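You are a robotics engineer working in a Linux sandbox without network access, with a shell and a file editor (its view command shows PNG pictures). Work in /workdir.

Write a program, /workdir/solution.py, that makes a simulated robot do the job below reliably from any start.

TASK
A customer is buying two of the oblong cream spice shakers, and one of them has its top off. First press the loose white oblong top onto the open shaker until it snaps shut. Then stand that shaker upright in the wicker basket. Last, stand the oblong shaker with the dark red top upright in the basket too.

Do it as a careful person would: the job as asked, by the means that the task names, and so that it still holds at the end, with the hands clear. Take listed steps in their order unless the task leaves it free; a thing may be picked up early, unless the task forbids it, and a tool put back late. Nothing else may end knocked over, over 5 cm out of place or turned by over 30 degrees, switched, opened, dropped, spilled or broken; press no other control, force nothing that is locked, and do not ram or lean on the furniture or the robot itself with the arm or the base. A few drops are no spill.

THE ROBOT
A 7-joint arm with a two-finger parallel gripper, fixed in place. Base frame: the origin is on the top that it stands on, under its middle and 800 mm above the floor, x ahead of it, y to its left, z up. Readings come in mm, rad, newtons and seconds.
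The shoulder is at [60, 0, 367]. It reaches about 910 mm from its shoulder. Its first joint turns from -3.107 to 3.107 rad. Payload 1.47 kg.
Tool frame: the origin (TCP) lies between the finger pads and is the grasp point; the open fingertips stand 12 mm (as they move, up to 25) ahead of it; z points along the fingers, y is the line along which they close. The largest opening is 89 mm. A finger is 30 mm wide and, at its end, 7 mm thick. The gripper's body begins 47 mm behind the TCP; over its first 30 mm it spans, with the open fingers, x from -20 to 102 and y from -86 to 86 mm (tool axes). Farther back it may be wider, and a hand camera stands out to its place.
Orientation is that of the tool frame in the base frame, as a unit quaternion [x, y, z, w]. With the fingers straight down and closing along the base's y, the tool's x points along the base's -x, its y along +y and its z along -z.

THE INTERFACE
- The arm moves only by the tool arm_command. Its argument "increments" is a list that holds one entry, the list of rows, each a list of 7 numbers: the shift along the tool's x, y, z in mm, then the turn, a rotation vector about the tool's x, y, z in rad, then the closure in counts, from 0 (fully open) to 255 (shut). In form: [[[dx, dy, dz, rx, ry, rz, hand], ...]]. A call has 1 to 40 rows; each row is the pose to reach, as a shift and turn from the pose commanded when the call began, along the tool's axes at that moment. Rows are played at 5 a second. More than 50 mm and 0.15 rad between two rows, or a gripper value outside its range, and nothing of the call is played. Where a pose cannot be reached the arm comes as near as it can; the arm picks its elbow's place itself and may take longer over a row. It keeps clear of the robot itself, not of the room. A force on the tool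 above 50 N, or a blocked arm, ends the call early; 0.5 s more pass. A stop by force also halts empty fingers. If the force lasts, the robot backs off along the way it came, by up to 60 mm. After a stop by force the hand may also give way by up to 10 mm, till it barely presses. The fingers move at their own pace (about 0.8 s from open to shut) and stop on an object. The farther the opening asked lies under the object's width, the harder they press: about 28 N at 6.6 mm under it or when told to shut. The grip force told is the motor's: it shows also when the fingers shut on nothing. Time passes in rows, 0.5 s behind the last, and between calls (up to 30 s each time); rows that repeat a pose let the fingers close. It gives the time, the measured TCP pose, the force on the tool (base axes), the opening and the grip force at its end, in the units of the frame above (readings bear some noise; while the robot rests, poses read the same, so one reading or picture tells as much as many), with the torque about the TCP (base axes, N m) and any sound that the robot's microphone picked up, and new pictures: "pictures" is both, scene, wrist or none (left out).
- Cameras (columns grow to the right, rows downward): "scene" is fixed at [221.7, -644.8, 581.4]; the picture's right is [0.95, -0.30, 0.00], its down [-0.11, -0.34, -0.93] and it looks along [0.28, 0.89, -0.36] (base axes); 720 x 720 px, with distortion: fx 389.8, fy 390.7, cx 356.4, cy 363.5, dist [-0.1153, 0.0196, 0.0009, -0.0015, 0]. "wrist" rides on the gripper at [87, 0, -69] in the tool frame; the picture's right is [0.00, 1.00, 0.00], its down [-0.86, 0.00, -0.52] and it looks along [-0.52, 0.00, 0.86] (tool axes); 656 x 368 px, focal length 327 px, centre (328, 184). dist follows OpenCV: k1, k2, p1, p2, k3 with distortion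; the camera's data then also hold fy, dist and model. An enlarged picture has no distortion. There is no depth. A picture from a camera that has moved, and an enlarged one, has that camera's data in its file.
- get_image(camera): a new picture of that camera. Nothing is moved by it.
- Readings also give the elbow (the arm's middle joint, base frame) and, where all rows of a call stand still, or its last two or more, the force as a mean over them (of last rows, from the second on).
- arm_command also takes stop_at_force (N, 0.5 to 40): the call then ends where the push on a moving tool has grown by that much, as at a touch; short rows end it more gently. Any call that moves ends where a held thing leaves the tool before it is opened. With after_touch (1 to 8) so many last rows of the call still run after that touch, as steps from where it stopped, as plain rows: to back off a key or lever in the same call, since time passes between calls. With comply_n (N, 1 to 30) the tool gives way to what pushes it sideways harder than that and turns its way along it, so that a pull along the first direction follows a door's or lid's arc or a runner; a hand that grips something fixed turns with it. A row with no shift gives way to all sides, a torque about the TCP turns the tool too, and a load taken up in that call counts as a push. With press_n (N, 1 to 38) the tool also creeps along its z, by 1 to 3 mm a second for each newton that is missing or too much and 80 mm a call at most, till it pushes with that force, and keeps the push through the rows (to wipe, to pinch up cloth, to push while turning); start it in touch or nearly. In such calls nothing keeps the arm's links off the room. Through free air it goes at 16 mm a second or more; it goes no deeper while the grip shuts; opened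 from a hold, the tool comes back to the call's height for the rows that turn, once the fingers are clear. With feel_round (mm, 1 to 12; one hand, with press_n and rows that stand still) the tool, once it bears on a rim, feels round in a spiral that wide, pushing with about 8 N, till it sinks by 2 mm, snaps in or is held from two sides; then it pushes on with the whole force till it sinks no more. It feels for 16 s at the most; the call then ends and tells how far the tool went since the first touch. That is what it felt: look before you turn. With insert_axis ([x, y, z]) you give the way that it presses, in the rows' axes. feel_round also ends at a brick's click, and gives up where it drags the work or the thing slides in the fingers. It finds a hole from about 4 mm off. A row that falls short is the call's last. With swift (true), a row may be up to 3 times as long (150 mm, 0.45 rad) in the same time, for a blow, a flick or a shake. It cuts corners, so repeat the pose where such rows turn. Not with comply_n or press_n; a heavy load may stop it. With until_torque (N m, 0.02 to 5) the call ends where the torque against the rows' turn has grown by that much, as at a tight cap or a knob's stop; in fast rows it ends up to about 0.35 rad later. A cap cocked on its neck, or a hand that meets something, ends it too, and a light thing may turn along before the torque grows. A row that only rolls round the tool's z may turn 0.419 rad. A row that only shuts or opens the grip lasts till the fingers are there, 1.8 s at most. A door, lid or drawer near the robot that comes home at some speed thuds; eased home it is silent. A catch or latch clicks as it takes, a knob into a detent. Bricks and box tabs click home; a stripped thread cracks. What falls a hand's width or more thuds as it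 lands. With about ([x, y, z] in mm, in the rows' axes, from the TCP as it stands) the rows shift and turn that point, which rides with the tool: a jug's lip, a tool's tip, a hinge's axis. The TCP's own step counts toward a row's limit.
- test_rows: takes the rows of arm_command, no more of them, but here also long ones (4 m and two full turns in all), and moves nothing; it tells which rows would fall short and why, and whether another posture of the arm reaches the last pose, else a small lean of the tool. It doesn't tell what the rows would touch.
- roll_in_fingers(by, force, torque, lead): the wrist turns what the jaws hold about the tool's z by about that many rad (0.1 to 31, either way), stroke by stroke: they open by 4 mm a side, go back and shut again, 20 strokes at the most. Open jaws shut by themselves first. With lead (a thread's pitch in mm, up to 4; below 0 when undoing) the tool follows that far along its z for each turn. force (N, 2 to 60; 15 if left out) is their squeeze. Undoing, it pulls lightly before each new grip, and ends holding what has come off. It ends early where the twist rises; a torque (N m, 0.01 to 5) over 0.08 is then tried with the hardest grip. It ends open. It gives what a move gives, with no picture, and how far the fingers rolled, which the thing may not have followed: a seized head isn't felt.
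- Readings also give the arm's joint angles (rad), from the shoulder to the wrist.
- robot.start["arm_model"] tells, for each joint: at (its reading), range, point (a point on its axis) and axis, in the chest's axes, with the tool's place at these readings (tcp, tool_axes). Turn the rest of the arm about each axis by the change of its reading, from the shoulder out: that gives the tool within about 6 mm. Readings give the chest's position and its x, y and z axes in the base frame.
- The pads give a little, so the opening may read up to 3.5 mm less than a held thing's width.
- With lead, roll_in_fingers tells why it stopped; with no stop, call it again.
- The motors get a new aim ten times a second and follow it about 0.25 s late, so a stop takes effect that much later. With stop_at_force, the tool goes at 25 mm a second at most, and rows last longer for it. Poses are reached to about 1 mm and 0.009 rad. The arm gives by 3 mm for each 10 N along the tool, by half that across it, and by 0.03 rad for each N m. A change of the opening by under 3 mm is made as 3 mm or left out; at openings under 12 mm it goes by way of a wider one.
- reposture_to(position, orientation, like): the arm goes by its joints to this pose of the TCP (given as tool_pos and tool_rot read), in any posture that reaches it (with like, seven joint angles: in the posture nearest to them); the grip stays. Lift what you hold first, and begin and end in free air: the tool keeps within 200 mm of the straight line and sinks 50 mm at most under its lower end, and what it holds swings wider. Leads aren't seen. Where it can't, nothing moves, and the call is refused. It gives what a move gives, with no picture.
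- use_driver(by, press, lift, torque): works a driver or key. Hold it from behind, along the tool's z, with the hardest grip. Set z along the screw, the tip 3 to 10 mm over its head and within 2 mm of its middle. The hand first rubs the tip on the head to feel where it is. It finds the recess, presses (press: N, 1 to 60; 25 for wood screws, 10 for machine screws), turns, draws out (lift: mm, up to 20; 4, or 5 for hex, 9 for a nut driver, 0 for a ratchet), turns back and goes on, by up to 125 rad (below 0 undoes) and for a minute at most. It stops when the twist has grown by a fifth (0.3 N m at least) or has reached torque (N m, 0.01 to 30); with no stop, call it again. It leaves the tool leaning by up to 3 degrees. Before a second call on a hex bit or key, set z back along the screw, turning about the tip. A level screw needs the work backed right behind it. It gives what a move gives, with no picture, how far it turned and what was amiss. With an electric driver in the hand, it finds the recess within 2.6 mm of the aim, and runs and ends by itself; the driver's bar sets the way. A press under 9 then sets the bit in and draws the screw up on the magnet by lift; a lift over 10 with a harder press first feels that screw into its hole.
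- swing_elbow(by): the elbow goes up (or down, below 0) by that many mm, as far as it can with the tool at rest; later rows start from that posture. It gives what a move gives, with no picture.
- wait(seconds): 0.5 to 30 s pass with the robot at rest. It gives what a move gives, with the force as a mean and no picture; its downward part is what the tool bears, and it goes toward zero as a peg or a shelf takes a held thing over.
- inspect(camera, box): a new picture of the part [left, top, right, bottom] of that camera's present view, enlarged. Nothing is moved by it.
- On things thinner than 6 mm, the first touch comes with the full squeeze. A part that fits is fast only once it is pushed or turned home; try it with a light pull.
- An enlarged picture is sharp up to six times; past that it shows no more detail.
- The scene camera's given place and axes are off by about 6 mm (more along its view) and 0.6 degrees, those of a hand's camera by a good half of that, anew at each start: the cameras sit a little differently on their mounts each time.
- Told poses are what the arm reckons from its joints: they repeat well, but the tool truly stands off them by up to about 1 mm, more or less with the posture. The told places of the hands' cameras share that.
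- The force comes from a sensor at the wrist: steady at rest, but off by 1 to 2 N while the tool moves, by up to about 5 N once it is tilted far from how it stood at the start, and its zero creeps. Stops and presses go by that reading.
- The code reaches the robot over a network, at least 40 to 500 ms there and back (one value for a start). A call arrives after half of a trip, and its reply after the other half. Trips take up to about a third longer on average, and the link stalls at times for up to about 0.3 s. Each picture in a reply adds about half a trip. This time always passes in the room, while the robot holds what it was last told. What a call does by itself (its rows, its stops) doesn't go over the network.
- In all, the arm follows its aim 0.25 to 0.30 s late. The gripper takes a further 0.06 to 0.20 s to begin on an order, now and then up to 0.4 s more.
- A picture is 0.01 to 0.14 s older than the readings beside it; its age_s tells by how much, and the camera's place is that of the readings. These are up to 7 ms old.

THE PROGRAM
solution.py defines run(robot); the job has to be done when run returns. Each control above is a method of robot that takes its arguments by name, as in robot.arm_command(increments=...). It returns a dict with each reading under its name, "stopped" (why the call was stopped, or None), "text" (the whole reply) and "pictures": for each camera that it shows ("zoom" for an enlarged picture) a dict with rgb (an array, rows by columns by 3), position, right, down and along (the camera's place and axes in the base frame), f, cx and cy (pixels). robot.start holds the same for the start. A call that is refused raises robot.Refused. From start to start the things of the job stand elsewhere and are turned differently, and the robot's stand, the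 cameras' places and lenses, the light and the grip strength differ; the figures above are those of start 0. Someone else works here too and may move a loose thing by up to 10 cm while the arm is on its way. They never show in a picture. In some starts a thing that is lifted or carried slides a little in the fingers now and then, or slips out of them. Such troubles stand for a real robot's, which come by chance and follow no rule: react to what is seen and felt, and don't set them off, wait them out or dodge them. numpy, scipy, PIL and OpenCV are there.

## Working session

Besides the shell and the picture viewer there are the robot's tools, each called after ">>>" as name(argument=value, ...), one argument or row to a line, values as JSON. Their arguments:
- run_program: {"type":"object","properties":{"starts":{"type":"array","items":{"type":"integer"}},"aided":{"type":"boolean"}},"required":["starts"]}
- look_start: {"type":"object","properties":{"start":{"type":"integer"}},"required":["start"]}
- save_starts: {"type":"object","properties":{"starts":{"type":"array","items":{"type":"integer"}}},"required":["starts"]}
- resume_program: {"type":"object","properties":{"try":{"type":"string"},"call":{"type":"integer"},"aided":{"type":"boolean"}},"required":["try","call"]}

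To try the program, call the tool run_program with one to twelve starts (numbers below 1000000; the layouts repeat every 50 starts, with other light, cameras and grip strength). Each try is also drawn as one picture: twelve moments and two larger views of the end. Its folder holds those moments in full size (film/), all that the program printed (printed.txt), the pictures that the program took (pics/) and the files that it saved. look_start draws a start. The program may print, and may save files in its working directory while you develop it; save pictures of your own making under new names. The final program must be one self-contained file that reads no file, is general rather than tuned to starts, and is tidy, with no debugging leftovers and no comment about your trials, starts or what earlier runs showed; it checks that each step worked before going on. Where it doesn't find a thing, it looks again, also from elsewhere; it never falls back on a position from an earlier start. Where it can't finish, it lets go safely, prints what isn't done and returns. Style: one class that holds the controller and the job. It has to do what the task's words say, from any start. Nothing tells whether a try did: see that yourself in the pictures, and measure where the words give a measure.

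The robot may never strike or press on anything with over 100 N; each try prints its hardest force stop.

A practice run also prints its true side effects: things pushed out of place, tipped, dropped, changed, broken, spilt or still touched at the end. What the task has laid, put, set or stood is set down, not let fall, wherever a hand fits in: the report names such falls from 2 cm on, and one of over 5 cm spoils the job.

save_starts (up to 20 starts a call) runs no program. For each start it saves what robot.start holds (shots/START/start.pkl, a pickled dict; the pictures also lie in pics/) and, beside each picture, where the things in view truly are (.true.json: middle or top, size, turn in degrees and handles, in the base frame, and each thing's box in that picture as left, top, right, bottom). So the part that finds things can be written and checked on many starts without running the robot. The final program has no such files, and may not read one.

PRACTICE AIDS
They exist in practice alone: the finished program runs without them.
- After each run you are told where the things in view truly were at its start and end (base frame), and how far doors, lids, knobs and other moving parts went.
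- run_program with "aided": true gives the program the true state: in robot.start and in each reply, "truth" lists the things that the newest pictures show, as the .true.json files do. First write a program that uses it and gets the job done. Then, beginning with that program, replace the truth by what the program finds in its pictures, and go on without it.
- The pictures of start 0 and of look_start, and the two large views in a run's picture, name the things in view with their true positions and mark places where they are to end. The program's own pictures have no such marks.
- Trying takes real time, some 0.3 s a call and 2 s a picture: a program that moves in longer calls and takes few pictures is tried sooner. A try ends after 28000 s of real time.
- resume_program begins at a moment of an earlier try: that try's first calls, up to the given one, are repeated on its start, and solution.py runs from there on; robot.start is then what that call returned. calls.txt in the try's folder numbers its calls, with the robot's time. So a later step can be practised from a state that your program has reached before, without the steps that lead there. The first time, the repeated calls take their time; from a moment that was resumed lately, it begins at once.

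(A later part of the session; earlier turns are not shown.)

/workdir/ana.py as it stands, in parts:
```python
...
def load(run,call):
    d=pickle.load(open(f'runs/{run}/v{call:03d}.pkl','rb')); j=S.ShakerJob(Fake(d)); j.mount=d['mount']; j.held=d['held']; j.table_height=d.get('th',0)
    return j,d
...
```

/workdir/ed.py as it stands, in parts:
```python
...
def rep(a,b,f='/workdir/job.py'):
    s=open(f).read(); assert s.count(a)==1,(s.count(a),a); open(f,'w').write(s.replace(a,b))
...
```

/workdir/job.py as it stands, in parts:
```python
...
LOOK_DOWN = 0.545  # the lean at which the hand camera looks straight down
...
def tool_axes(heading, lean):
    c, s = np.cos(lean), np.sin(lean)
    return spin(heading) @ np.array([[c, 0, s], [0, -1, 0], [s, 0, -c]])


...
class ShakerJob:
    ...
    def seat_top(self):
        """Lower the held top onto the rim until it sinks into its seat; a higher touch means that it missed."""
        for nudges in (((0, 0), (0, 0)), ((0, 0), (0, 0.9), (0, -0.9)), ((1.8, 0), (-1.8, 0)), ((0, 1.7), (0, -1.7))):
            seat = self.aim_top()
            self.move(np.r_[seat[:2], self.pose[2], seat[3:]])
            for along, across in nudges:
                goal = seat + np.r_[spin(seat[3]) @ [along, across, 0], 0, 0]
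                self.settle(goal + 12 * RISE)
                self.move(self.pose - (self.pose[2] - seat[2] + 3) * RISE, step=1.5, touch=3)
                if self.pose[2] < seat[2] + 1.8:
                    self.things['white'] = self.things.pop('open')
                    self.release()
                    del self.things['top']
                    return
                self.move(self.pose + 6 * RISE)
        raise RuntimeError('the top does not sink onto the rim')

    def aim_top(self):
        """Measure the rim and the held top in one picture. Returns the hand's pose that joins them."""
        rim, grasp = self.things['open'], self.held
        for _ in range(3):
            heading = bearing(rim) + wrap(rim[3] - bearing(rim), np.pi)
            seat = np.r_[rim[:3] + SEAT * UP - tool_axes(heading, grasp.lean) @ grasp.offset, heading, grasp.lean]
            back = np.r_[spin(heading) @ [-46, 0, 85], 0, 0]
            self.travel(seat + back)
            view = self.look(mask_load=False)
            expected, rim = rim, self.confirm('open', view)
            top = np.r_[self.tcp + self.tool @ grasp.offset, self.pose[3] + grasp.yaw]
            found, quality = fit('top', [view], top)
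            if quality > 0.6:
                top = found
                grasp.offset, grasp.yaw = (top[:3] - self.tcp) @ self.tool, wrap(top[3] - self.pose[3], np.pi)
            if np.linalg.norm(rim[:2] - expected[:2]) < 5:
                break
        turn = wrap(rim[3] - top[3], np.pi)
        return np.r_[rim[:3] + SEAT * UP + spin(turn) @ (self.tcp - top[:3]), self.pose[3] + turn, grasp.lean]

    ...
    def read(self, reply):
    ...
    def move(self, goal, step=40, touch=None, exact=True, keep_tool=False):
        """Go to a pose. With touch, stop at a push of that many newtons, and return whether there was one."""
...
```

```bash
cd /workdir && sed -n 800,1300p job.py; cat wrap_dev.py mk.py ed.py lg.sh sm.py
```

```text
        plane = np.c_[[0, CELL * coarse, 0], [CELL * coarse, 0, 0], np.r_[self.origin, height] - view.eye]
        return cv2.warpPerspective(view.cues[cue], lens @ view.axes @ plane, tuple(map(int, self.size[::-1] // coarse)),
                                   flags=cv2.INTER_LINEAR | cv2.WARP_INVERSE_MAP, borderValue=np.nan)

    def agreement(self, views, height, coarse=1):
        """For each cell, the products of the views' grain summed over all pairs of views, and their number."""
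        total = squares = count = 0
        for view in views:
            grain = self.flatten(view, 'grain', height, coarse)
            seen = np.isfinite(grain)
            grain[~seen] = 0
            total, squares, count = total + grain, squares + grain ** 2, count + seen.astype(np.float32)
        return total ** 2 - squares, count * (count - 1)

    def sweep(self, views):
        """For each cell, the height at which the views' grain agrees best, and how well; 0 if that is by chance."""
        levels = np.r_[0:100:6, 104:290:10].astype(np.float32)
        scores = np.array([blur(agreement, 3.3) / (blur(pairs, 3.3) + 2)
                           for agreement, pairs in (self.agreement(views, level) for level in levels)])
        scores[0] += 0.06
        heights, best = levels[scores.argmax(0)], scores.max(0)
        raised = (best > 0.3) & (heights > 6)
        points = np.c_[self.origin + CELL * np.argwhere(raised), heights[raised]]
        votes = np.zeros(len(points))
        for view in views:
            pixels = project(view, points)
            in_view = ((pixels > 0) & (pixels < view.picture['rgb'].shape[1::-1])).all(1)
            stretch = (view.eye[2] - levels[:, None]) / (view.eye[2] - points[:, 2])
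            rays = self.cells(view.eye + (points - view.eye) * stretch[..., None])
            rival = scores[(np.arange(len(levels))[:, None], *rays)].max(0)
            votes += in_view * np.sign(best[raised] + 0.08 - rival)
        best[raised] *= votes > 0
        return heights, best

    def map_table(self, views):
        """Map where the table is bare and how high the other things on it are."""
        heights, score = self.sweep(views)
        bare = cv2.morphologyEx(np.uint8((score > 0.3) & (heights <= 6)), cv2.MORPH_OPEN, disc(4))
        solid = cv2.morphologyEx(np.uint8((score > 0.3) & (heights > 6)), cv2.MORPH_OPEN, disc(2))
        for kind, pose in self.things.items():
            self.paint(solid, kind, pose, 16, 0)
            self.paint(bare, kind, pose, 16, kind != 'basket')
        _, labels, stats, _ = cv2.connectedComponentsWithStats(solid)
        solid &= stats[labels, cv2.CC_STAT_AREA] > 160 / CELL ** 2
        bare = cv2.morphologyEx(bare, cv2.MORPH_CLOSE, disc(22)) & ~solid
        _, labels, stats, _ = cv2.connectedComponentsWithStats(bare)
        self.free = bare & (stats[labels, cv2.CC_STAT_AREA] > 5000 / CELL ** 2)
        table = np.zeros_like(bare)
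        if self.free.any():
            cv2.fillConvexPoly(table, cv2.convexHull(cv2.findNonZero(self.free)), 1)
        self.inland = distance_transform_edt(table) * CELL

        # Plain surfaces show no grain: they take the height of the nearest edges.
        heights = cv2.medianBlur(heights, 5) * solid
        gap, nearest = distance_transform_edt(1 - (bare | solid), return_indices=True)
        guess = np.maximum(heights[tuple(nearest)] * (gap * CELL < 70), cv2.dilate(heights, disc(16)))
        self.heights = np.where(bare | solid, heights, guess)

        # Flat things such as coins have sharp edges in all directions, the wood only along its grain.
        corners = []
        for view in views:
            dx, dy = np.gradient(self.flatten(view, 'dark', 0))
            xx, xy, yy = (blur(product, 3) for product in (dx * dx, dx * dy, dy * dy))
            corners.append((xx + yy) / 2 - np.hypot((xx - yy) / 2, xy))
        self.litter = np.clip(np.nan_to_num(np.fmin.reduce(corners)) / 0.0002 - 0.5, 0, 1)
        for kind, pose in self.things.items():
            self.paint(self.heights, kind, pose, 12, 0)
            self.paint(self.litter, kind, pose, 24, 0)

    # ------------------------------------------------------------ moving

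    def read(self, reply):
        self.tcp = np.array(reply['tool_pos'], float) - self.table_height * UP
        self.tool = Rotation.from_quat(reply['tool_rot']).as_matrix()
        heading = np.arctan2(self.tool[0, 1], -self.tool[1, 1])
        self.pose = np.r_[self.tcp, heading, np.arctan2(self.tool[:, 2] @ spin(heading)[:, 0], -self.tool[2, 2])]
        self.width, self.joints = reply['gripper_width'], reply['joint angles']
        heard = [line for line in reply['text'].splitlines() if line.startswith('heard')]
        self.snapped = self.snapped or any('snap' in line for line in heard)
        if self.held and (self.width < self.held.width - 7 or 'left the tool' in (reply['stopped'] or '')):
            lost, self.held = self.held, None
            raise RuntimeError(f'the {SHAPES[lost.kind].name} slipped out of the fingers')
        return reply

    def command(self, rows, **options):
        return self.read(self.robot.arm_command(increments=[rows], **options))

    def grip(self, opening):
        closure = float(255 * (1 - opening / FULL_OPENING))
        if abs(closure - self.closure) > 1:
            self.closure = closure
            self.command([[0] * 6 + [closure]] * 3)

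    def move(self, goal, step=40, touch=None, exact=True, keep_tool=False):
        """Go to a pose. With touch, stop at a push of that many newtons, and return whether there was one."""
        poses = path(self.pose, goal, step)
        for first in range(0, len(poses), 40):
            rows = []
            for pose in poses[first:first + 40]:
                turn = np.eye(3) if keep_tool else self.tool.T @ tool_axes(*pose[3:])
                rows.append([*map(float, (pose[:3] - self.tcp) @ self.tool),
                             *map(float, Rotation.from_matrix(turn).as_rotvec()), self.closure])
            stopped = self.command(rows, **({'stop_at_force': touch} if touch else {}))['stopped']
            if stopped and touch:
                return True
            if stopped and "robot's body" in stopped:
                break
            if stopped:
                raise RuntimeError(f'the arm was stopped: {stopped}')
        if exact and not self.is_at(goal):
            raise RuntimeError('the arm fell short of its goal')
        return False

    def is_at(self, goal):
        return np.linalg.norm(self.tcp - goal[:3]) < 7 and abs(wrap(self.pose[3] - goal[3])) < 0.08

    def settle(self, goal, tolerance=0.3):
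        """Go to a pose and correct what is left of the error."""
        for _ in range(5):
            if np.linalg.norm(self.tcp - goal[:3]) < tolerance and abs(wrap(self.pose[3] - goal[3])) < 0.01:
                break
            self.move(goal, step=15)

    def travel(self, goal):
        """Go up as far as need be, across, and down to a pose."""
        goal, step = np.array(goal, float), 25 if self.held else 40
        if not self.held and abs(self.joints[2]) > 1.2 and abs(wrap(self.joints[0] - bearing(self.tcp))) > 1.0:
            self.unwind(bearing(self.tcp))
        for retry in (True, False):
            level = max(self.pose[2], goal[2])
            way = np.linalg.norm(goal[:2] - self.pose[:2]) + 100 * abs(wrap(goal[3] - self.pose[3]))
            if self.heights is not None and way > 12:
                level = max(level, self.level(self.pose, goal, self.held, self.obstacles(self.held and self.held.kind)))
            if level > self.pose[2] + 3:
                self.move(drawn_in(self.pose + (level - self.pose[2]) * RISE), step, exact=False)
            above = drawn_in(goal + (level - goal[2]) * RISE)
            self.move(above, step, exact=not retry)
            if self.is_at(above):
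                break
            self.unwind(bearing(self.tcp))
        if np.linalg.norm(self.tcp - goal[:3]) > 3:
            self.move(goal, step)

    def unwind(self, angle):
        """Rise, and go by the joints to a plain posture that faces this way, with the elbow up."""
        self.move(drawn_in(self.pose + (410 - self.pose[2]) * RISE), exact=False, keep_tool=True)
        place = np.r_[(SHOULDER + 380 * spin(angle)[:, 0])[:2], 400]
        turn = Rotation.from_matrix(tool_axes(angle, self.held.lean if self.held else LOOK_DOWN)).as_quat()
        self.read(self.robot.reposture_to(position=place.tolist(), orientation=turn.tolist(),
                                          like=[float(angle), -0.6, 0, 2.6, 0, 0.6, 0]))


def run(robot):
    ShakerJob(robot).run()


# ================= dev wrapper
import time as _time, pickle as _pickle, traceback as _tb
_LOG = open('log.txt', 'w')
_N = {'calls': 0, 'depth': 0, 't': 0.0, 'truth': {}, 'last': None}
_NAMES = {'paprika-labeled shaker': 'SH', 'paprika-labeled shaker top': 'TOP', 'pepper-labeled shaker top': 'RED', 'wicker basket': 'BK'}
def _fmt(v):
    if isinstance(v, np.ndarray) and v.size < 12 or isinstance(v, list) and len(v) < 8 and all(np.isscalar(x) for x in v):
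        return '[' + ' '.join(f'{x:.2f}' if abs(x) < 7 else f'{x:.1f}' for x in np.ravel(v)) + ']'
    if isinstance(v, Record):
        return '{' + ', '.join(f'{k}={_fmt(x)}' for k, x in vars(v).items() if k not in ('picture', 'cues', 'tool', 'axes', 'centre', 'eye', 'f', 'tcp')) + '}'
    if isinstance(v, (float, np.floating)): return f'{v:.2f}'
    if isinstance(v, tuple): return '(' + ', '.join(map(_fmt, v)) + ')'
    if isinstance(v, (str, int, bool, np.bool_)) or v is None: return str(v)
    return '<%s>' % type(v).__name__
def _log(*a):
    print(f"{_N['calls']:4d} {_N['t']:6.1f} " + '  ' * _N['depth'] + ' '.join(map(str, a)), file=_LOG); _LOG.flush()
def _truth(reply):
    out = []
    for t in reply.get('truth') or []:
        if isinstance(t, dict) and t.get('name') in _NAMES and 'centre' in t:
            out.append(f"{_NAMES[t['name']]}={t['centre']} {t.get('yaw')}deg" + (f" tilt{t['tilt']}" if t.get('tilt') else ''))
    return '; '.join(out)
class _Robot:
    def __init__(self, robot): self._r = robot; self.start = robot.start; self.Refused = robot.Refused
    def __getattr__(self, name):
        def call(**kw):
            try:
                r = getattr(self._r, name)(**kw)
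            except self.Refused as e:
                _N['calls'] += 1
                _log('REFUSED', name, e); raise
            _N['calls'] += 1; _N['t'] = r.get('time', _N['t']); _N['last'] = r
            heard = [l for l in r['text'].splitlines() if l.startswith('heard')]
            opts = {k: v for k, v in kw.items() if k not in ('increments', 'position', 'orientation', 'like', 'pictures')}
            if r['stopped'] or heard or opts or name != 'arm_command' or np.abs(r['ft_force']).max() > 8:
                _log('*', name if name != 'arm_command' else '', opts or '', 'tcp', r['tool_pos'], 'F', r['ft_force'], 'w', r['gripper_width'], (r['stopped'] or '')[:90], *heard)
            if r.get('pictures') and r.get('truth'): _log('  truth', _truth(r))
            return r
        return call
def _wrap(cls, name):
    f = getattr(cls, name)
    def g(self, *a, **k):
        _log(name, *map(_fmt, a)); _N['depth'] += 1; t0 = _time.process_time()
        try:
            r = f(self, *a, **k)
        except Exception as e:
            _N['depth'] -= 1; _log('!!', name, repr(e)); raise
        _N['depth'] -= 1
        if r is not None: _log(' =', name, _fmt(r), f'cpu {_time.process_time() - t0:.1f}' if _time.process_time() - t0 > 1 else '')
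        if name in ('travel', 'unwind') and abs(self.joints[2]) > 0.8: _log(' q', _fmt(np.array(self.joints)))
        if name == 'feel_table': _log(' table_height %.2f' % self.table_height)
        if name == 'survey':
            _log(' things', {k: _fmt(v) for k, v in self.things.items()}, _fmt(self.mount))
            _pickle.dump({k: v for k, v in vars(self).items() if k != 'robot'}, open('state%d.pkl' % _N['calls'], 'wb'))
        return r
    setattr(cls, name, g)
for _n in ('survey close_shaker shaker_may_stay bring_near take_top seat_top aim_top press_top stand_in_basket site_in_basket pick put_down '
           'let_go choose_site locate unwind travel feel_table').split() + _EXTRA:
    if hasattr(ShakerJob, _n): _wrap(ShakerJob, _n)
_look = ShakerJob.look
def _l(self, *a, **k):
    v = _look(self, *a, **k)
    _pickle.dump(dict(pic=v.picture, p=v.tcp, R=v.tool, w=self.width, held=self.held, mount=self.mount, th=self.table_height, truth=_N['last'].get('truth'), q=self.joints), open('v%03d.pkl' % _N['calls'], 'wb'))
    return v
ShakerJob.look = _l
_fit = fit
def fit(kind, views, pose, *a, **k):
    r = _fit(kind, views, pose, *a, **k)
    if len(views) < 3: _log('fit', kind, _fmt(np.array(pose)), '->', _fmt(r[0]), f'{np.degrees(r[0][3]):.1f}deg q={r[1]:.2f}')
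    return r
def run(robot):
    try:
        ShakerJob(_Robot(robot)).run()
    except Exception:
        _log(_tb.format_exc()); print(_tb.format_exc()[-600:])
    print('calls', _N['calls'], 'time', _N['t'])
import sys
s=open('/workdir/job.py').read()
if sys.argv[1]=='dev':
    s+='\n_EXTRA = %r\n'%sys.argv[2:]+open('/workdir/wrap_dev.py').read()
open('/workdir/solution.py','w').write(s)
compile(s,'s','exec')
import re
def rep(a,b,f='/workdir/job.py'):
    s=open(f).read(); assert s.count(a)==1,(s.count(a),a); open(f,'w').write(s.replace(a,b))
def meth(name,new,f='/workdir/job.py'):
    """replace a whole method (or function) by new text"""
    s=open(f).read()
    m=re.search(r'^( *)def '+name+r'\(.*?(?=^\1def |^ *# -----|^def |^class |\Z)',s,re.S|re.M); assert m,name
    tail=re.search(r'\n*\Z',m.group(0)).group(0)
    open(f,'w').write(s[:m.start()]+(new.strip('\n')+tail if new else '')+s[m.end():])
#!/bin/bash
# lg.sh run [from] [to] : condensed log
cut -c1-${W:-200} runs/$1/log.txt | grep -v "376.0 " | awk -v a=${2:-0} -v b=${3:-99999} '$1>=a && $1<=b' | grep -v "${X:-truth}"
import sys,re,glob
for d in sorted(glob.glob('runs/%s_*'%sys.argv[1])):
    L=open(d+'/log.txt').read().splitlines(); o=[]; ctx=''
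    for i,l in enumerate(L):
        t=l.split(None,2)[2] if len(l.split(None,2))>2 else l
        if t.startswith('table_height'): o.append('th'+t.split()[1])
        if t.startswith('= aim_top'): seat=float(t.split()[4]); ctx='seat'; o.append('aim(q%s,%s)'%tuple(re.findall(r'q=0?([\d.]+)',' '.join(L[i-2:i]))))
        if t.startswith('press_top'): ctx='press'
        if t.startswith(('stand_in','let_go','bring_near')): ctx=''
        if 'stop_at_force' in t and ctx:
            z=float(re.search(r'tcp \[[^,]*,[^,]*, ([^\]]*)',t).group(1))-float(o[[k for k,x in enumerate(o) if x.startswith('th')][-1]][2:]); o.append('%s%+.1f'%(ctx[0],z-(seat if ctx=='seat' else 91.3)))
        if 'heard' in t: o.append(t[t.index('heard')+7:][:14]+''.join(re.findall(r"press_n': (\d+)",t)))
        if t.startswith('!!') and not L[i-1].split(None,2)[2].startswith('!!'): o.append('!%s:%s'%(l.split()[0],t[t.find("(")+2:][:30]))
        if t.startswith('bring_near'): o.append('>'+t.split()[1])
        if t.startswith('unwind') and int(l.split()[0])>0: o.append('UNW')
        if 'stopped in' in t and 'as much as was asked' not in t: o.append('STOP'+l.split()[0])
    qs=[(float(m.group(2)),m.group(1),l.split()[0]) for l in L for m in [re.search(r'fit (\w+) .*q=([\d.]+)',l)] if m]
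    print(d[5:],' '.join(o[:int(sys.argv[2]) if len(sys.argv)>2 else 30]),'| lowq',sorted(qs)[:3])
```

```bash
cd /workdir && W=190 ./lg.sh 018_start64 80 215 | head -150
```

```text
  81  147.8         fit top [758.5 42.3 0.00 1.58] -> [759.1 41.9 0.00 1.57] 89.9deg q=0.99
  81  147.8     pick top
  81  147.8       travel [759.1 41.9 99.6 1.57 0.00]
  84  154.4       fit top [759.1 41.9 0.00 1.57] -> [760.2 41.8 0.00 1.57] 89.7deg q=0.96
  87  159.8       *  {'stop_at_force': 6} tcp [759.4, 41.5, 30.7] F [-0.4, 0.0, 0.5] w 70.7 
  87  159.8       feel_table
  88  162.3         *  {'stop_at_force': 3} tcp [760.3, 41.3, 18.8] F [-0.4, 0.0, 1.1] w 70.7 stopped in row 9: the force on the tool changed by as much as was asked; the commanded pos
  89  163.4        = feel_table True 
  89  163.4        table_height 0.59
  95  170.3      = pick {kind=top, pose=[759.1 41.9 24.6 1.57 0.00], lean=0.00, width=47.00, room=40.00, opening=71.00, offset=[0.05 0.83 24.1], yaw=0, square=True, cost=-1.92} 
  95  170.3   seat_top
  95  170.3     aim_top
  95  170.3       travel [715.7 -39.3 161.1 -1.31 0.00]
  98  179.3       fit open [727.0 -83.9 0.00 1.84] -> [727.1 -83.5 0.00 1.84] 105.2deg q=0.99
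  98  179.3       fit top [715.1 -40.1 136.2 -1.30] -> [716.0 -40.0 136.2 -1.24] -71.0deg q=0.52
  98  179.3      = aim_top [727.9 -83.2 76.1 -1.31 0.00] 
 105  188.6     *  {'stop_at_force': 3} tcp [728.5, -83.5, 84.2] F [-0.1, -0.1, 1.0] w 47.2 stopped in row 6: the force on the tool changed by as much as was asked; the commanded pos
 112  197.0     *  {'stop_at_force': 3} tcp [728.3, -83.4, 84.0] F [-0.3, -0.1, 0.7] w 47.2 stopped in row 7: the force on the tool changed by as much as was asked; the commanded pos
 113  198.0     aim_top
 113  198.0       travel [715.8 -38.9 161.1 -1.31 0.00]
 116  202.2       fit open [727.1 -83.5 0.00 1.84] -> [728.1 -83.2 0.00 1.85] 106.1deg q=0.99
 116  202.2       fit top [715.5 -38.9 136.8 -1.31] -> [716.8 -38.8 136.8 -1.25] -71.5deg q=0.47
 116  202.2      = aim_top [729.0 -82.9 76.1 -1.29 0.00] 
 121  209.9     *  {'stop_at_force': 3} tcp [729.6, -82.8, 84.2] F [-0.2, 0.0, 1.0] w 47.2 stopped in row 7: the force on the tool changed by as much as was asked; the commanded pos
 125  215.2     *  {'stop_at_force': 3} tcp [730.6, -82.9, 84.3] F [-0.2, 0.2, 0.8] w 47.2 stopped in row 7: the force on the tool changed by as much as was asked; the commanded pos
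 132  223.6     *  {'stop_at_force': 3} tcp [729.4, -82.9, 84.2] F [-0.3, 0.2, 1.0] w 47.2 stopped in row 7: the force on the tool changed by as much as was asked; the commanded pos
 133  224.6     aim_top
 133  224.6       travel [716.1 -38.7 161.1 -1.29 0.00]
 136  228.5       fit open [728.1 -83.2 0.00 1.85] -> [729.5 -82.7 0.00 1.86] 106.5deg q=0.99
 136  228.5       fit top [715.6 -38.9 137.2 -1.29] -> [716.3 -38.8 137.2 -1.21] -69.2deg q=0.46
 136  228.5      = aim_top [730.2 -82.5 76.1 -1.28 0.00] 
 143  238.2     *  {'stop_at_force': 3} tcp [731.2, -84.7, 82.7] F [-0.3, 0.4, 0.8] w 47.2 stopped in row 8: the force on the tool changed by as much as was asked; the commanded pos
 149  245.4     *  {'stop_at_force': 3} tcp [729.9, -81.1, 83.0] F [-0.2, 0.2, 0.8] w 47.2 stopped in row 7: the force on the tool changed by as much as was asked; the commanded pos
 150  246.4     aim_top
 150  246.4       travel [717.1 -38.3 161.1 -1.28 0.00]
 153  250.6       fit open [729.5 -82.7 0.00 1.86] -> [729.9 -82.4 0.00 1.87] 107.2deg q=0.99
 153  250.6       fit top [716.7 -38.3 136.9 -1.29] -> [717.1 -38.2 136.9 -1.20] -68.7deg q=0.45
 153  250.6      = aim_top [730.6 -82.2 76.1 -1.27 0.00] 
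 160  260.3     *  {'stop_at_force': 3} tcp [733.0, -81.8, 82.9] F [-0.6, 0.1, 0.6] w 47.2 stopped in row 7: the force on the tool changed by as much as was asked; the commanded pos
 167  268.8     *  {'stop_at_force': 3} tcp [729.6, -83.1, 82.7] F [-0.4, 0.3, 1.1] w 47.2 stopped in row 8: the force on the tool changed by as much as was asked; the commanded pos
 168  270.0   !! seat_top RuntimeError('the top does not sink onto the rim')
 168  270.0 !! close_shaker RuntimeError('the top does not sink onto the rim')
 168  270.0 let_go
 168  270.0   choose_site {kind=top, pose=[759.1 41.9 24.6 1.57 0.00], lean=0.00, width=47.00, room=40.00, opening=71.00, offset=[0.05 0.83 24.1], yaw=0, square=True, cost=-1.92}
 168  270.0    = choose_site {place=[758.5 42.3 0.00], pose=[757.6 42.3 24.1 1.57 0.00], cost=0.12, enclosed=False} 
 168  270.0   put_down {place=[758.5 42.3 0.00], pose=[757.6 42.3 24.1 1.57 0.00], cost=0.12, enclosed=False}
 168  270.0     travel [757.6 42.3 38.1 1.57 0.00]
 170  277.4       *   tcp [757.5, 42.9, 99.3] F [-0.4, -0.1, 0.1] w 34.7 stopped in row 24: the held thing left the tool; the commanded pose is now the measured on
 170  277.4     !! travel RuntimeError('the white top slipped out of the fingers')
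 170  277.4   !! put_down RuntimeError('the white top slipped out of the fingers')
 170  277.4 !! let_go RuntimeError('the white top slipped out of the fingers')
 170  277.4 let_go
 172  281.3 survey
 191  316.2  things {'basket': '[495.9 -1.57 0.00 0.01]', 'red': '[269.4 18.8 0.00 1.57]', 'open': '[729.9 -84.2 0.00 1.87]', 'top': '[832.5 20.6 0.00 1.97]'} {shift=[2.80 -1.60 -1.70], turn
 191  316.2 close_shaker
 191  316.2   locate top
 191  316.2     travel [793.9 19.5 160.9 0.03 0.55]
 194  327.5     fit top [832.5 20.6 0.00 1.97] -> [832.0 21.3 0.00 1.98] 113.3deg q=1.00
 194  327.5   locate open
 194  327.5     travel [691.6 -79.4 160.9 -0.13 0.55]
 196  332.0     fit open [729.9 -84.2 0.00 1.87] -> [730.5 -83.5 0.00 1.87] 107.3deg q=0.99
 196  332.0   shaker_may_stay
 196  332.0    = shaker_may_stay True 
 196  332.0   take_top
 196  332.0     bring_near top
 196  332.0       pick top
 196  332.0         travel [808.5 11.1 92.2 0.41 0.35]
 199  337.4         fit top [832.0 21.3 0.00 1.98] -> [832.1 21.0 0.00 1.98] 113.6deg q=0.97
 201  340.9         *  {'stop_at_force': 6} tcp [830.7, 20.5, 28.9] F [0.0, 0.4, 0.2] w 88.8 
 201  340.9         feel_table
 202  343.3           *  {'stop_at_force': 3} tcp [830.3, 20.4, 16.8] F [-0.2, 0.3, 0.3] w 88.8 stopped in row 8: the force on the tool changed by as much as was asked; the commanded pos
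 203  344.4          = feel_table True 
 203  344.4          table_height 0.28
 209  351.3        = pick {kind=top, pose=[832.0 21.3 21.8 0.41 0.35], lean=0.35, width=78, room=36.65, opening=89.00, offset=[-6.75 0.29 20.4], yaw=1.57, square=False, cost=0.57} 
 209  351.3       choose_site {kind=top, pose=[832.0 21.3 21.8 0.41 0.35], lean=0.35, width=78, room=36.65, opening=89.00, offset=[-6.75 0.29 20.4], yaw=1.57, square=False, cost=0.57}
 209  351.3        = choose_site {place=[757.9 42.4 0.00], pose=[757.2 42.3 21.5 0.52 0.35], cost=0.40, enclosed=False} 
 209  351.3       put_down {place=[757.9 42.4 0.00], pose=[757.2 42.3 21.5 0.52 0.35], cost=0.40, enclosed=False}
 209  351.3         travel [757.2 42.3 35.5 0.52 0.35]
 212  357.8         *  {'stop_at_force': 3} tcp [757.7, 42.0, 21.9] F [0.0, 0.5, 0.3] w 78.1 stopped in row 12: the force on the tool changed by as much as was asked; the commanded po
 215  362.4       locate top
 215  362.4         travel [719.3 40.0 160.9 0.06 0.55]
```

```bash
cd /workdir && python3 vw.py /tmp/a.png 2 656 018_start64:098,116,136,153 && cat vw.py ana.py; ls runs/018_start64 | head -80 | tr '\n' ' '
```

```text
# vw.py out cols width run:call ...
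import sys,pickle,cv2,numpy as np
out,cols,W=sys.argv[1],int(sys.argv[2]),int(sys.argv[3]); ims=[]
for a in sys.argv[4:]:
    r,cs=a.split(':')
    for c in cs.split(','):
        im=pickle.load(open(f'runs/{r}/v{int(c):03d}.pkl','rb'))['pic']['rgb'][...,::-1]
        im=cv2.resize(im,(W,W*368//656),interpolation=cv2.INTER_AREA if W<656 else cv2.INTER_CUBIC); cv2.putText(im,f'{r}:{c}',(3,14),0,.45,(0,255,255),1); ims.append(im)
while len(ims)%cols: ims.append(ims[0]*0)
cv2.imwrite(out,np.vstack([np.hstack(ims[i:i+cols]) for i in range(0,len(ims),cols)]))
import sys,glob,pickle,numpy as np, job as S
from off import Fake
NM={'paprika-labeled shaker':'open','paprika-labeled shaker top':'top','pepper-labeled shaker top':'red'}
def load(run,call):
    d=pickle.load(open(f'runs/{run}/v{call:03d}.pkl','rb')); j=S.ShakerJob(Fake(d)); j.mount=d['mount']; j.held=d['held']; j.table_height=d.get('th',0)
    return j,d
def calls(run): return sorted(int(f[-7:-4]) for f in glob.glob(f'runs/{run}/v*.pkl'))
if __name__=='__main__':
  run=sys.argv[1]
  for c in calls(run):
    if c<int(sys.argv[2]) or c>int(sys.argv[3]): continue
    j,d=load(run,c)
    if not j.mount.known: continue
    v=j.look(mask_load=False)
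    for t in d['truth']:
        k=NM.get(t['name'])
        if not k or t.get('tilt'): continue
        z=t['foot_top_z'][0] if k!='red' else t['foot_top_z'][0]-51
        p=np.r_[t['centre'][:2],z,np.radians(t['yaw'])]
        f,q=S.fit(k,[v],p,(6,4,2))
        if q<0.8: continue
        e=f-p; et=e[:3]@S.spin(j.pose[3])
        print(c,k,'tcp',j.pose.round(2)[:3].round(),j.pose[3:].round(2),'at',p[:3],'err base',e[:2].round(1),'along/left',et[:2].round(1),'yaw %.1f q %.2f'%(np.degrees(e[3]),q),'px',S.project(v,p[:3]).round())
  print(j.mount)
calls.txt film film.png log.txt pics printed.txt solution.py state191.pkl state21.pkl state329.pkl state446.pkl state56.pkl v005.pkl v007.pkl v009.pkl v011.pkl v013.pkl v015.pkl v017.pkl v019.pkl v021.pkl v024.pkl v026.pkl v029.pkl v040.pkl v042.pkl v044.pkl v046.pkl v048.pkl v050.pkl v052.pkl v054.pkl v056.pkl v059.pkl v061.pkl v064.pkl v081.pkl v084.pkl v098.pkl v116.pkl v136.pkl v153.pkl v175.pkl v177.pkl v179.pkl v181.pkl v183.pkl v185.pkl v187.pkl v189.pkl v191.pkl v194.pkl v196.pkl v199.pkl v218.pkl v221.pkl v234.pkl v248.pkl v269.pkl v287.pkl v313.pkl v315.pkl v317.pkl v319.pkl v321.pkl v323.pkl v325.pkl v327.pkl v329.pkl v332.pkl v334.pkl v337.pkl v347.pkl v365.pkl v386.pkl v404.pkl v430.pkl v432.pkl v434.pkl v436.pkl 
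```

View /tmp/a.png

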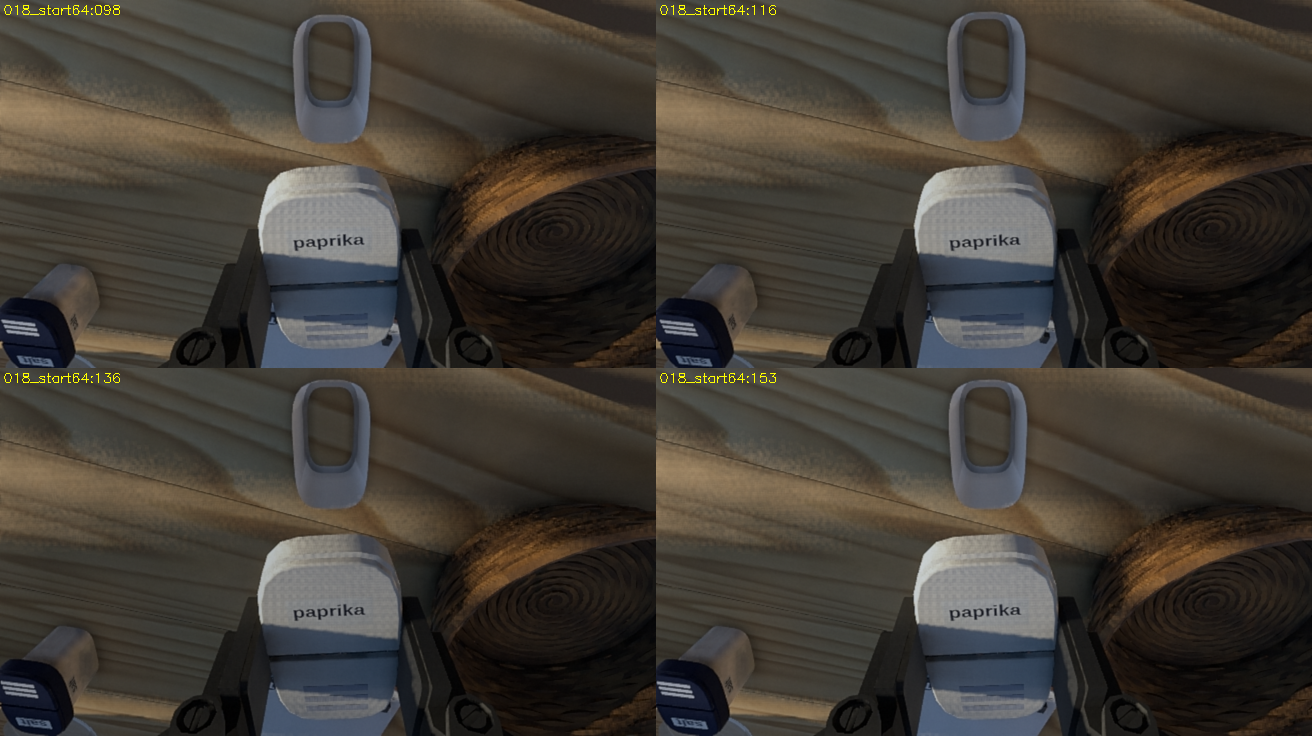

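```bash
cd /workdir && python3 vw.py /tmp/a.png 2 656 018_start64:081,084,194,199,218,221; W=250 X=zzzz ./lg.sh 018_start64 190 222 | grep truth; ls; python3 - <<'E'
import pickle
d=pickle.load(open('/workdir/runs/018_start64/v218.pkl','rb'))
for t in d['truth']: print(t)
E
```

```text
 191  316.2     truth SH=[731.0, -83.0, 30.0] -73.0deg; BK=[500.0, 0.0, 41.0] 0.0deg; RED=[270.0, 20.0, 59.0] -90.0deg
 194  327.5       truth SH=[731.0, -83.0, 30.0] -73.0deg; BK=[500.0, 0.0, 41.0] 0.0deg; TOP=[832.0, 22.0, 8.0] -66.0deg tilt180
 196  332.0       truth SH=[731.0, -83.0, 30.0] -73.0deg; BK=[500.0, 0.0, 41.0] 0.0deg; TOP=[832.0, 22.0, 8.0] -66.0deg tilt180; RED=[270.0, 20.0, 59.0] -90.0deg
 199  337.4           truth SH=[731.0, -83.0, 30.0] -73.0deg; BK=[500.0, 0.0, 41.0] 0.0deg; TOP=[832.0, 22.0, 8.0] -66.0deg tilt180
 218  366.8           truth SH=[731.0, -83.0, 30.0] -73.0deg; BK=[500.0, 0.0, 41.0] 0.0deg; TOP=[759.0, 43.0, 8.0] -60.0deg tilt180
 221  372.6         truth SH=[731.0, -83.0, 30.0] -73.0deg; BK=[500.0, 0.0, 41.0] 0.0deg; TOP=[759.0, 43.0, 8.0] -60.0deg tilt180
ana.py
bk.py
cal.pkl
dat.py
e1.py
e2.py
e3.py
e4.py
e5.py
e6.py
ed.py
fing.py
job.py
job_v1.py
lg.sh
lib0.py
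lib1.py
master_v0.py
mk.py
mont.py
off.py
pads.py
pics
reach.py
runs
sheet.py
shots
slip.py
sm.py
solution.py
start0
survey.py
t1.py
t2.py
truecal.py
truecal2.py
v1.py
v10.py
v11.py
v12.py
v13.py
v2.py
v3.py
v4.py
v5.py
v6.py
v7.py
v8.py
v9.py
view
vis.py
vw.py
wrap_dev.py
{'name': 'paprika-labeled shaker', 'centre': [731.0, -83.0, 30.0], 'size': [64.0, 39.0, 60.0], 'yaw': -73.0, 'tilt': 0, 'foot_top_z': [0.0, 60.0]}
{'name': 'wicker basket', 'centre': [500.0, 0.0, 41.0], 'size': [262.0, 213.0, 82.0], 'yaw': 0.0, 'tilt': 0, 'foot_top_z': [0.0, 82.0]}
{'name': 'pepper-labeled shaker', 'centre': [270.0, 20.0, 30.0], 'size': [82.0, 39.0, 60.0], 'yaw': -90.0, 'tilt': 0, 'foot_top_z': [0.0, 60.0]}
{'name': 'paprika-labeled shaker top', 'centre': [759.0, 43.0, 8.0], 'size': [78.0, 47.0, 15.0], 'yaw': -60.0, 'tilt': 180, 'foot_top_z': [0.0, 15.0]}
{'name': 'paprika-labeled shaker flap', 'centre': [768.0, 27.0, 1.0], 'handles': [[777.0, 11.0, 1.0]], 'moves': 'turns', 'axis': [0.87, 0.49, 0.0], 'pivot': [760.0, 42.0, 0.0], 'now': 0.0, 'shut_open': [0.0, 120.0]}
{'name': 'kitchen scale tare button', 'centre': [720.0, 164.0, 19.0], 'handles': [[720.0, 164.0, 21.0]], 'moves': 'slides', 'axis': [0.0, 0.0, -1.0], 'now': -0.0, 'shut_open': [0.0, 2.0]}
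{'name': 'salt-labeled shaker flap', 'centre': [916.0, 170.0, 65.0], 'handles': [[918.0, 149.0, 65.0]], 'moves': 'turns', 'axis': [-1.0, -0.07, 0.0], 'pivot': [915.0, 189.0, 66.0], 'now': -0.0, 'shut_open': [0.0, 120.0]}
{'name': 'kitchen scale', 'centre': [665.0, 250.0, 9.0], 'size': [170.0, 220.0, 18.0], 'yaw': 0.0, 'tilt': 0, 'foot_top_z': [0.0, 18.0]}
{'name': 'salt-labeled shaker top', 'centre': [915.0, 190.0, 59.0], 'size': [85.0, 47.0, 15.0], 'yaw': -86.0, 'tilt': 0, 'foot_top_z': [51.0, 66.0]}
{'name': 'salt-labeled shaker', 'centre': [915.0, 190.0, 30.0], 'size': [70.0, 39.0, 60.0], 'yaw': -86.0, 'tilt': 0, 'foot_top_z': [0.0, 60.0]}
{'name': 'rubber stamp', 'centre': [460.0, 270.0, 39.0], 'size': [62.0, 32.0, 78.0], 'yaw': 0.0, 'tilt': 0, 'foot_top_z': [0.0, 78.0], 'handles': [[460.0, 270.0, 61.0]]}
{'name': 'dial', 'centre': [820.0, 390.0, 48.0], 'moves': 'turns', 'axis': [0.0, 0.0, -1.0], 'pivot': [820.0, 390.0, 39.0], 'now': 0.0, 'shut_open': [0.0, 355.0]}
{'name': 'kitchen timer', 'centre': [820.0, 390.0, 17.0], 'size': [62.0, 62.0, 34.0], 'yaw': 0.0, 'tilt': 0, 'foot_top_z': [0.0, 35.0]}
{'name': 'serving bowl', 'centre': [1065.0, 210.0, 30.0], 'size': [124.0, 124.0, 60.0], 'yaw': -90.0, 'tilt': 0, 'foot_top_z': [0.0, 60.0]}
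{'name': 'sponge', 'centre': [360.0, 180.0, 16.0], 'corners': [[394.0, 138.0, 3.0], [386.0, 227.0, 3.0], [326.0, 222.0, 17.0], [334.0, 133.0, 29.0]], 'top_z': 32.0}
{'name': 'custard bowl lid', 'centre': [960.0, 356.0, 6.0], 'size': [100.0, 107.0, 11.0], 'yaw': 0.0, 'tilt': 0, 'foot_top_z': [0.0, 11.0]}
```

View /tmp/a.png

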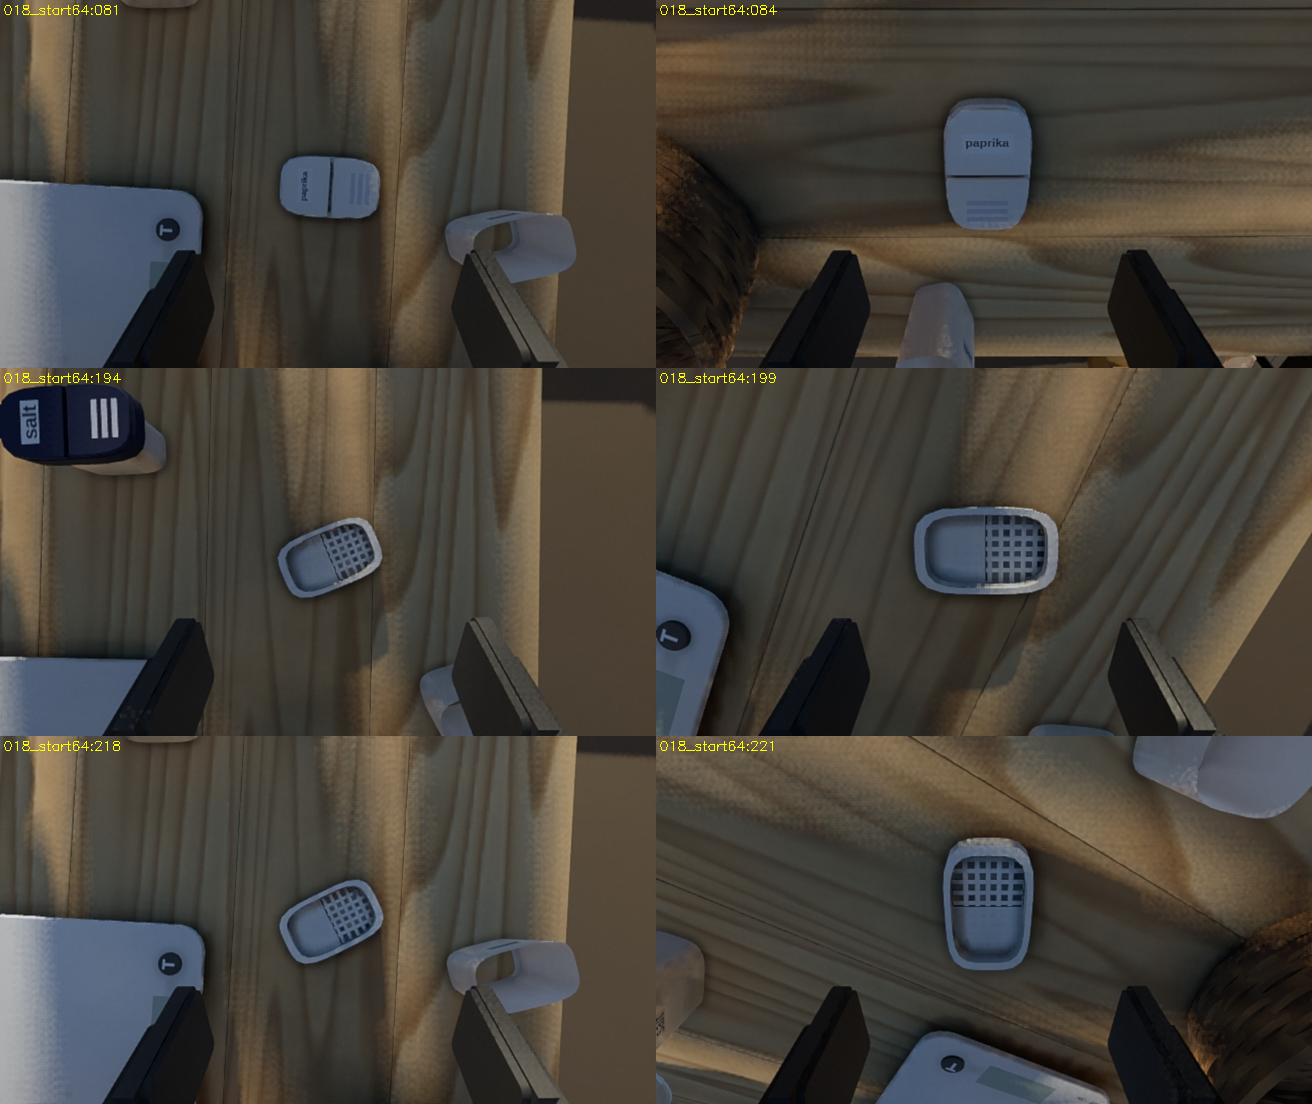

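```bash
cd /workdir && cp job.py job_v2.py && python3 - <<'E'
from ed import *
rep("""        for nudges in (((0, 0), (0, 0)), ((0, 0), (0, 0.9), (0, -0.9)), ((1.8, 0), (-1.8, 0)), ((0, 1.7), (0, -1.7))):
            seat = self.aim_top()""","""        rounds = [((0, 0), (0, 0)), ((0, 0), (0, 0.9), (0, -0.9)), ((1.8, 0), (-1.8, 0)), ((0, 1.7), (0, -1.7))]
        for nudges, slack in zip(rounds, (1.8, 2.6, 3.4, 4.2)):
            seat = self.aim_top()""")
rep("if self.pose[2] < seat[2] + 1.8:","if self.pose[2] < seat[2] + slack:")
rep("            if quality > 0.6:\n                top = found","            if quality > 0.35:\n                top = found")
rep("""        self.read(self.robot.reposture_to(position=place.tolist(), orientation=turn.tolist(),
                                          like=[float(angle), -0.6, 0, 2.6, 0, 0.6, 0]))""",
"""        try:
            self.read(self.robot.reposture_to(position=place.tolist(), orientation=turn.tolist(),
                                              like=[float(angle), -0.6, 0, 2.6, 0, 0.6, 0]))
        except self.robot.Refused:
            self.move(np.r_[place, angle, lean], exact=False)""")
rep("""        turn = Rotation.from_matrix(tool_axes(angle, self.held.lean if self.held else LOOK_DOWN)).as_quat()""",
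"""        lean = self.held.lean if self.held else LOOK_DOWN
        turn = Rotation.from_matrix(tool_axes(angle, lean)).as_quat()""")
E
python3 mk.py dev; W=200 ./lg.sh 018_start61 0 400 | grep -B8 -A6 REFUSED
```

```text
 154  263.7     fit basket [545.1 -37.1 0.00 1.43] -> [544.9 -37.1 0.00 1.45] 83.0deg q=0.60
 154  263.7    = site_in_basket {place=[550.9 4.48 7.0], pose=[551.4 4.13 77.3 -0.14 0.00], enclosed=True} 
 154  263.7   put_down {place=[550.9 4.48 7.0], pose=[551.4 4.13 77.3 -0.14 0.00], enclosed=True}
 155  267.9     *  {'stop_at_force': 4} tcp [551.9, 4.5, 91.7] F [0.4, 0.0, 0.4] w 47.4 
 156  270.7     *  {'stop_at_force': 3} tcp [551.9, 4.6, 77.3] F [-0.4, -0.6, 1.1] w 47.4 stopped in row 10: the force on the tool changed by as much as was asked; the commanded po
 160  276.7   locate basket
 160  276.7     travel [506.6 -34.2 295.9 -0.08 0.55]
 160  276.7       unwind 0.01
 162  278.8         REFUSED reposture_to it found no way there; nothing moved
 162  278.8       !! unwind Refused('it found no way there; nothing moved')
 162  278.8     !! travel Refused('it found no way there; nothing moved')
 162  278.8   !! locate Refused('it found no way there; nothing moved')
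 162  278.8 !! stand_in_basket Refused('it found no way there; nothing moved')
 162  278.8 let_go
 162  278.8 survey
```

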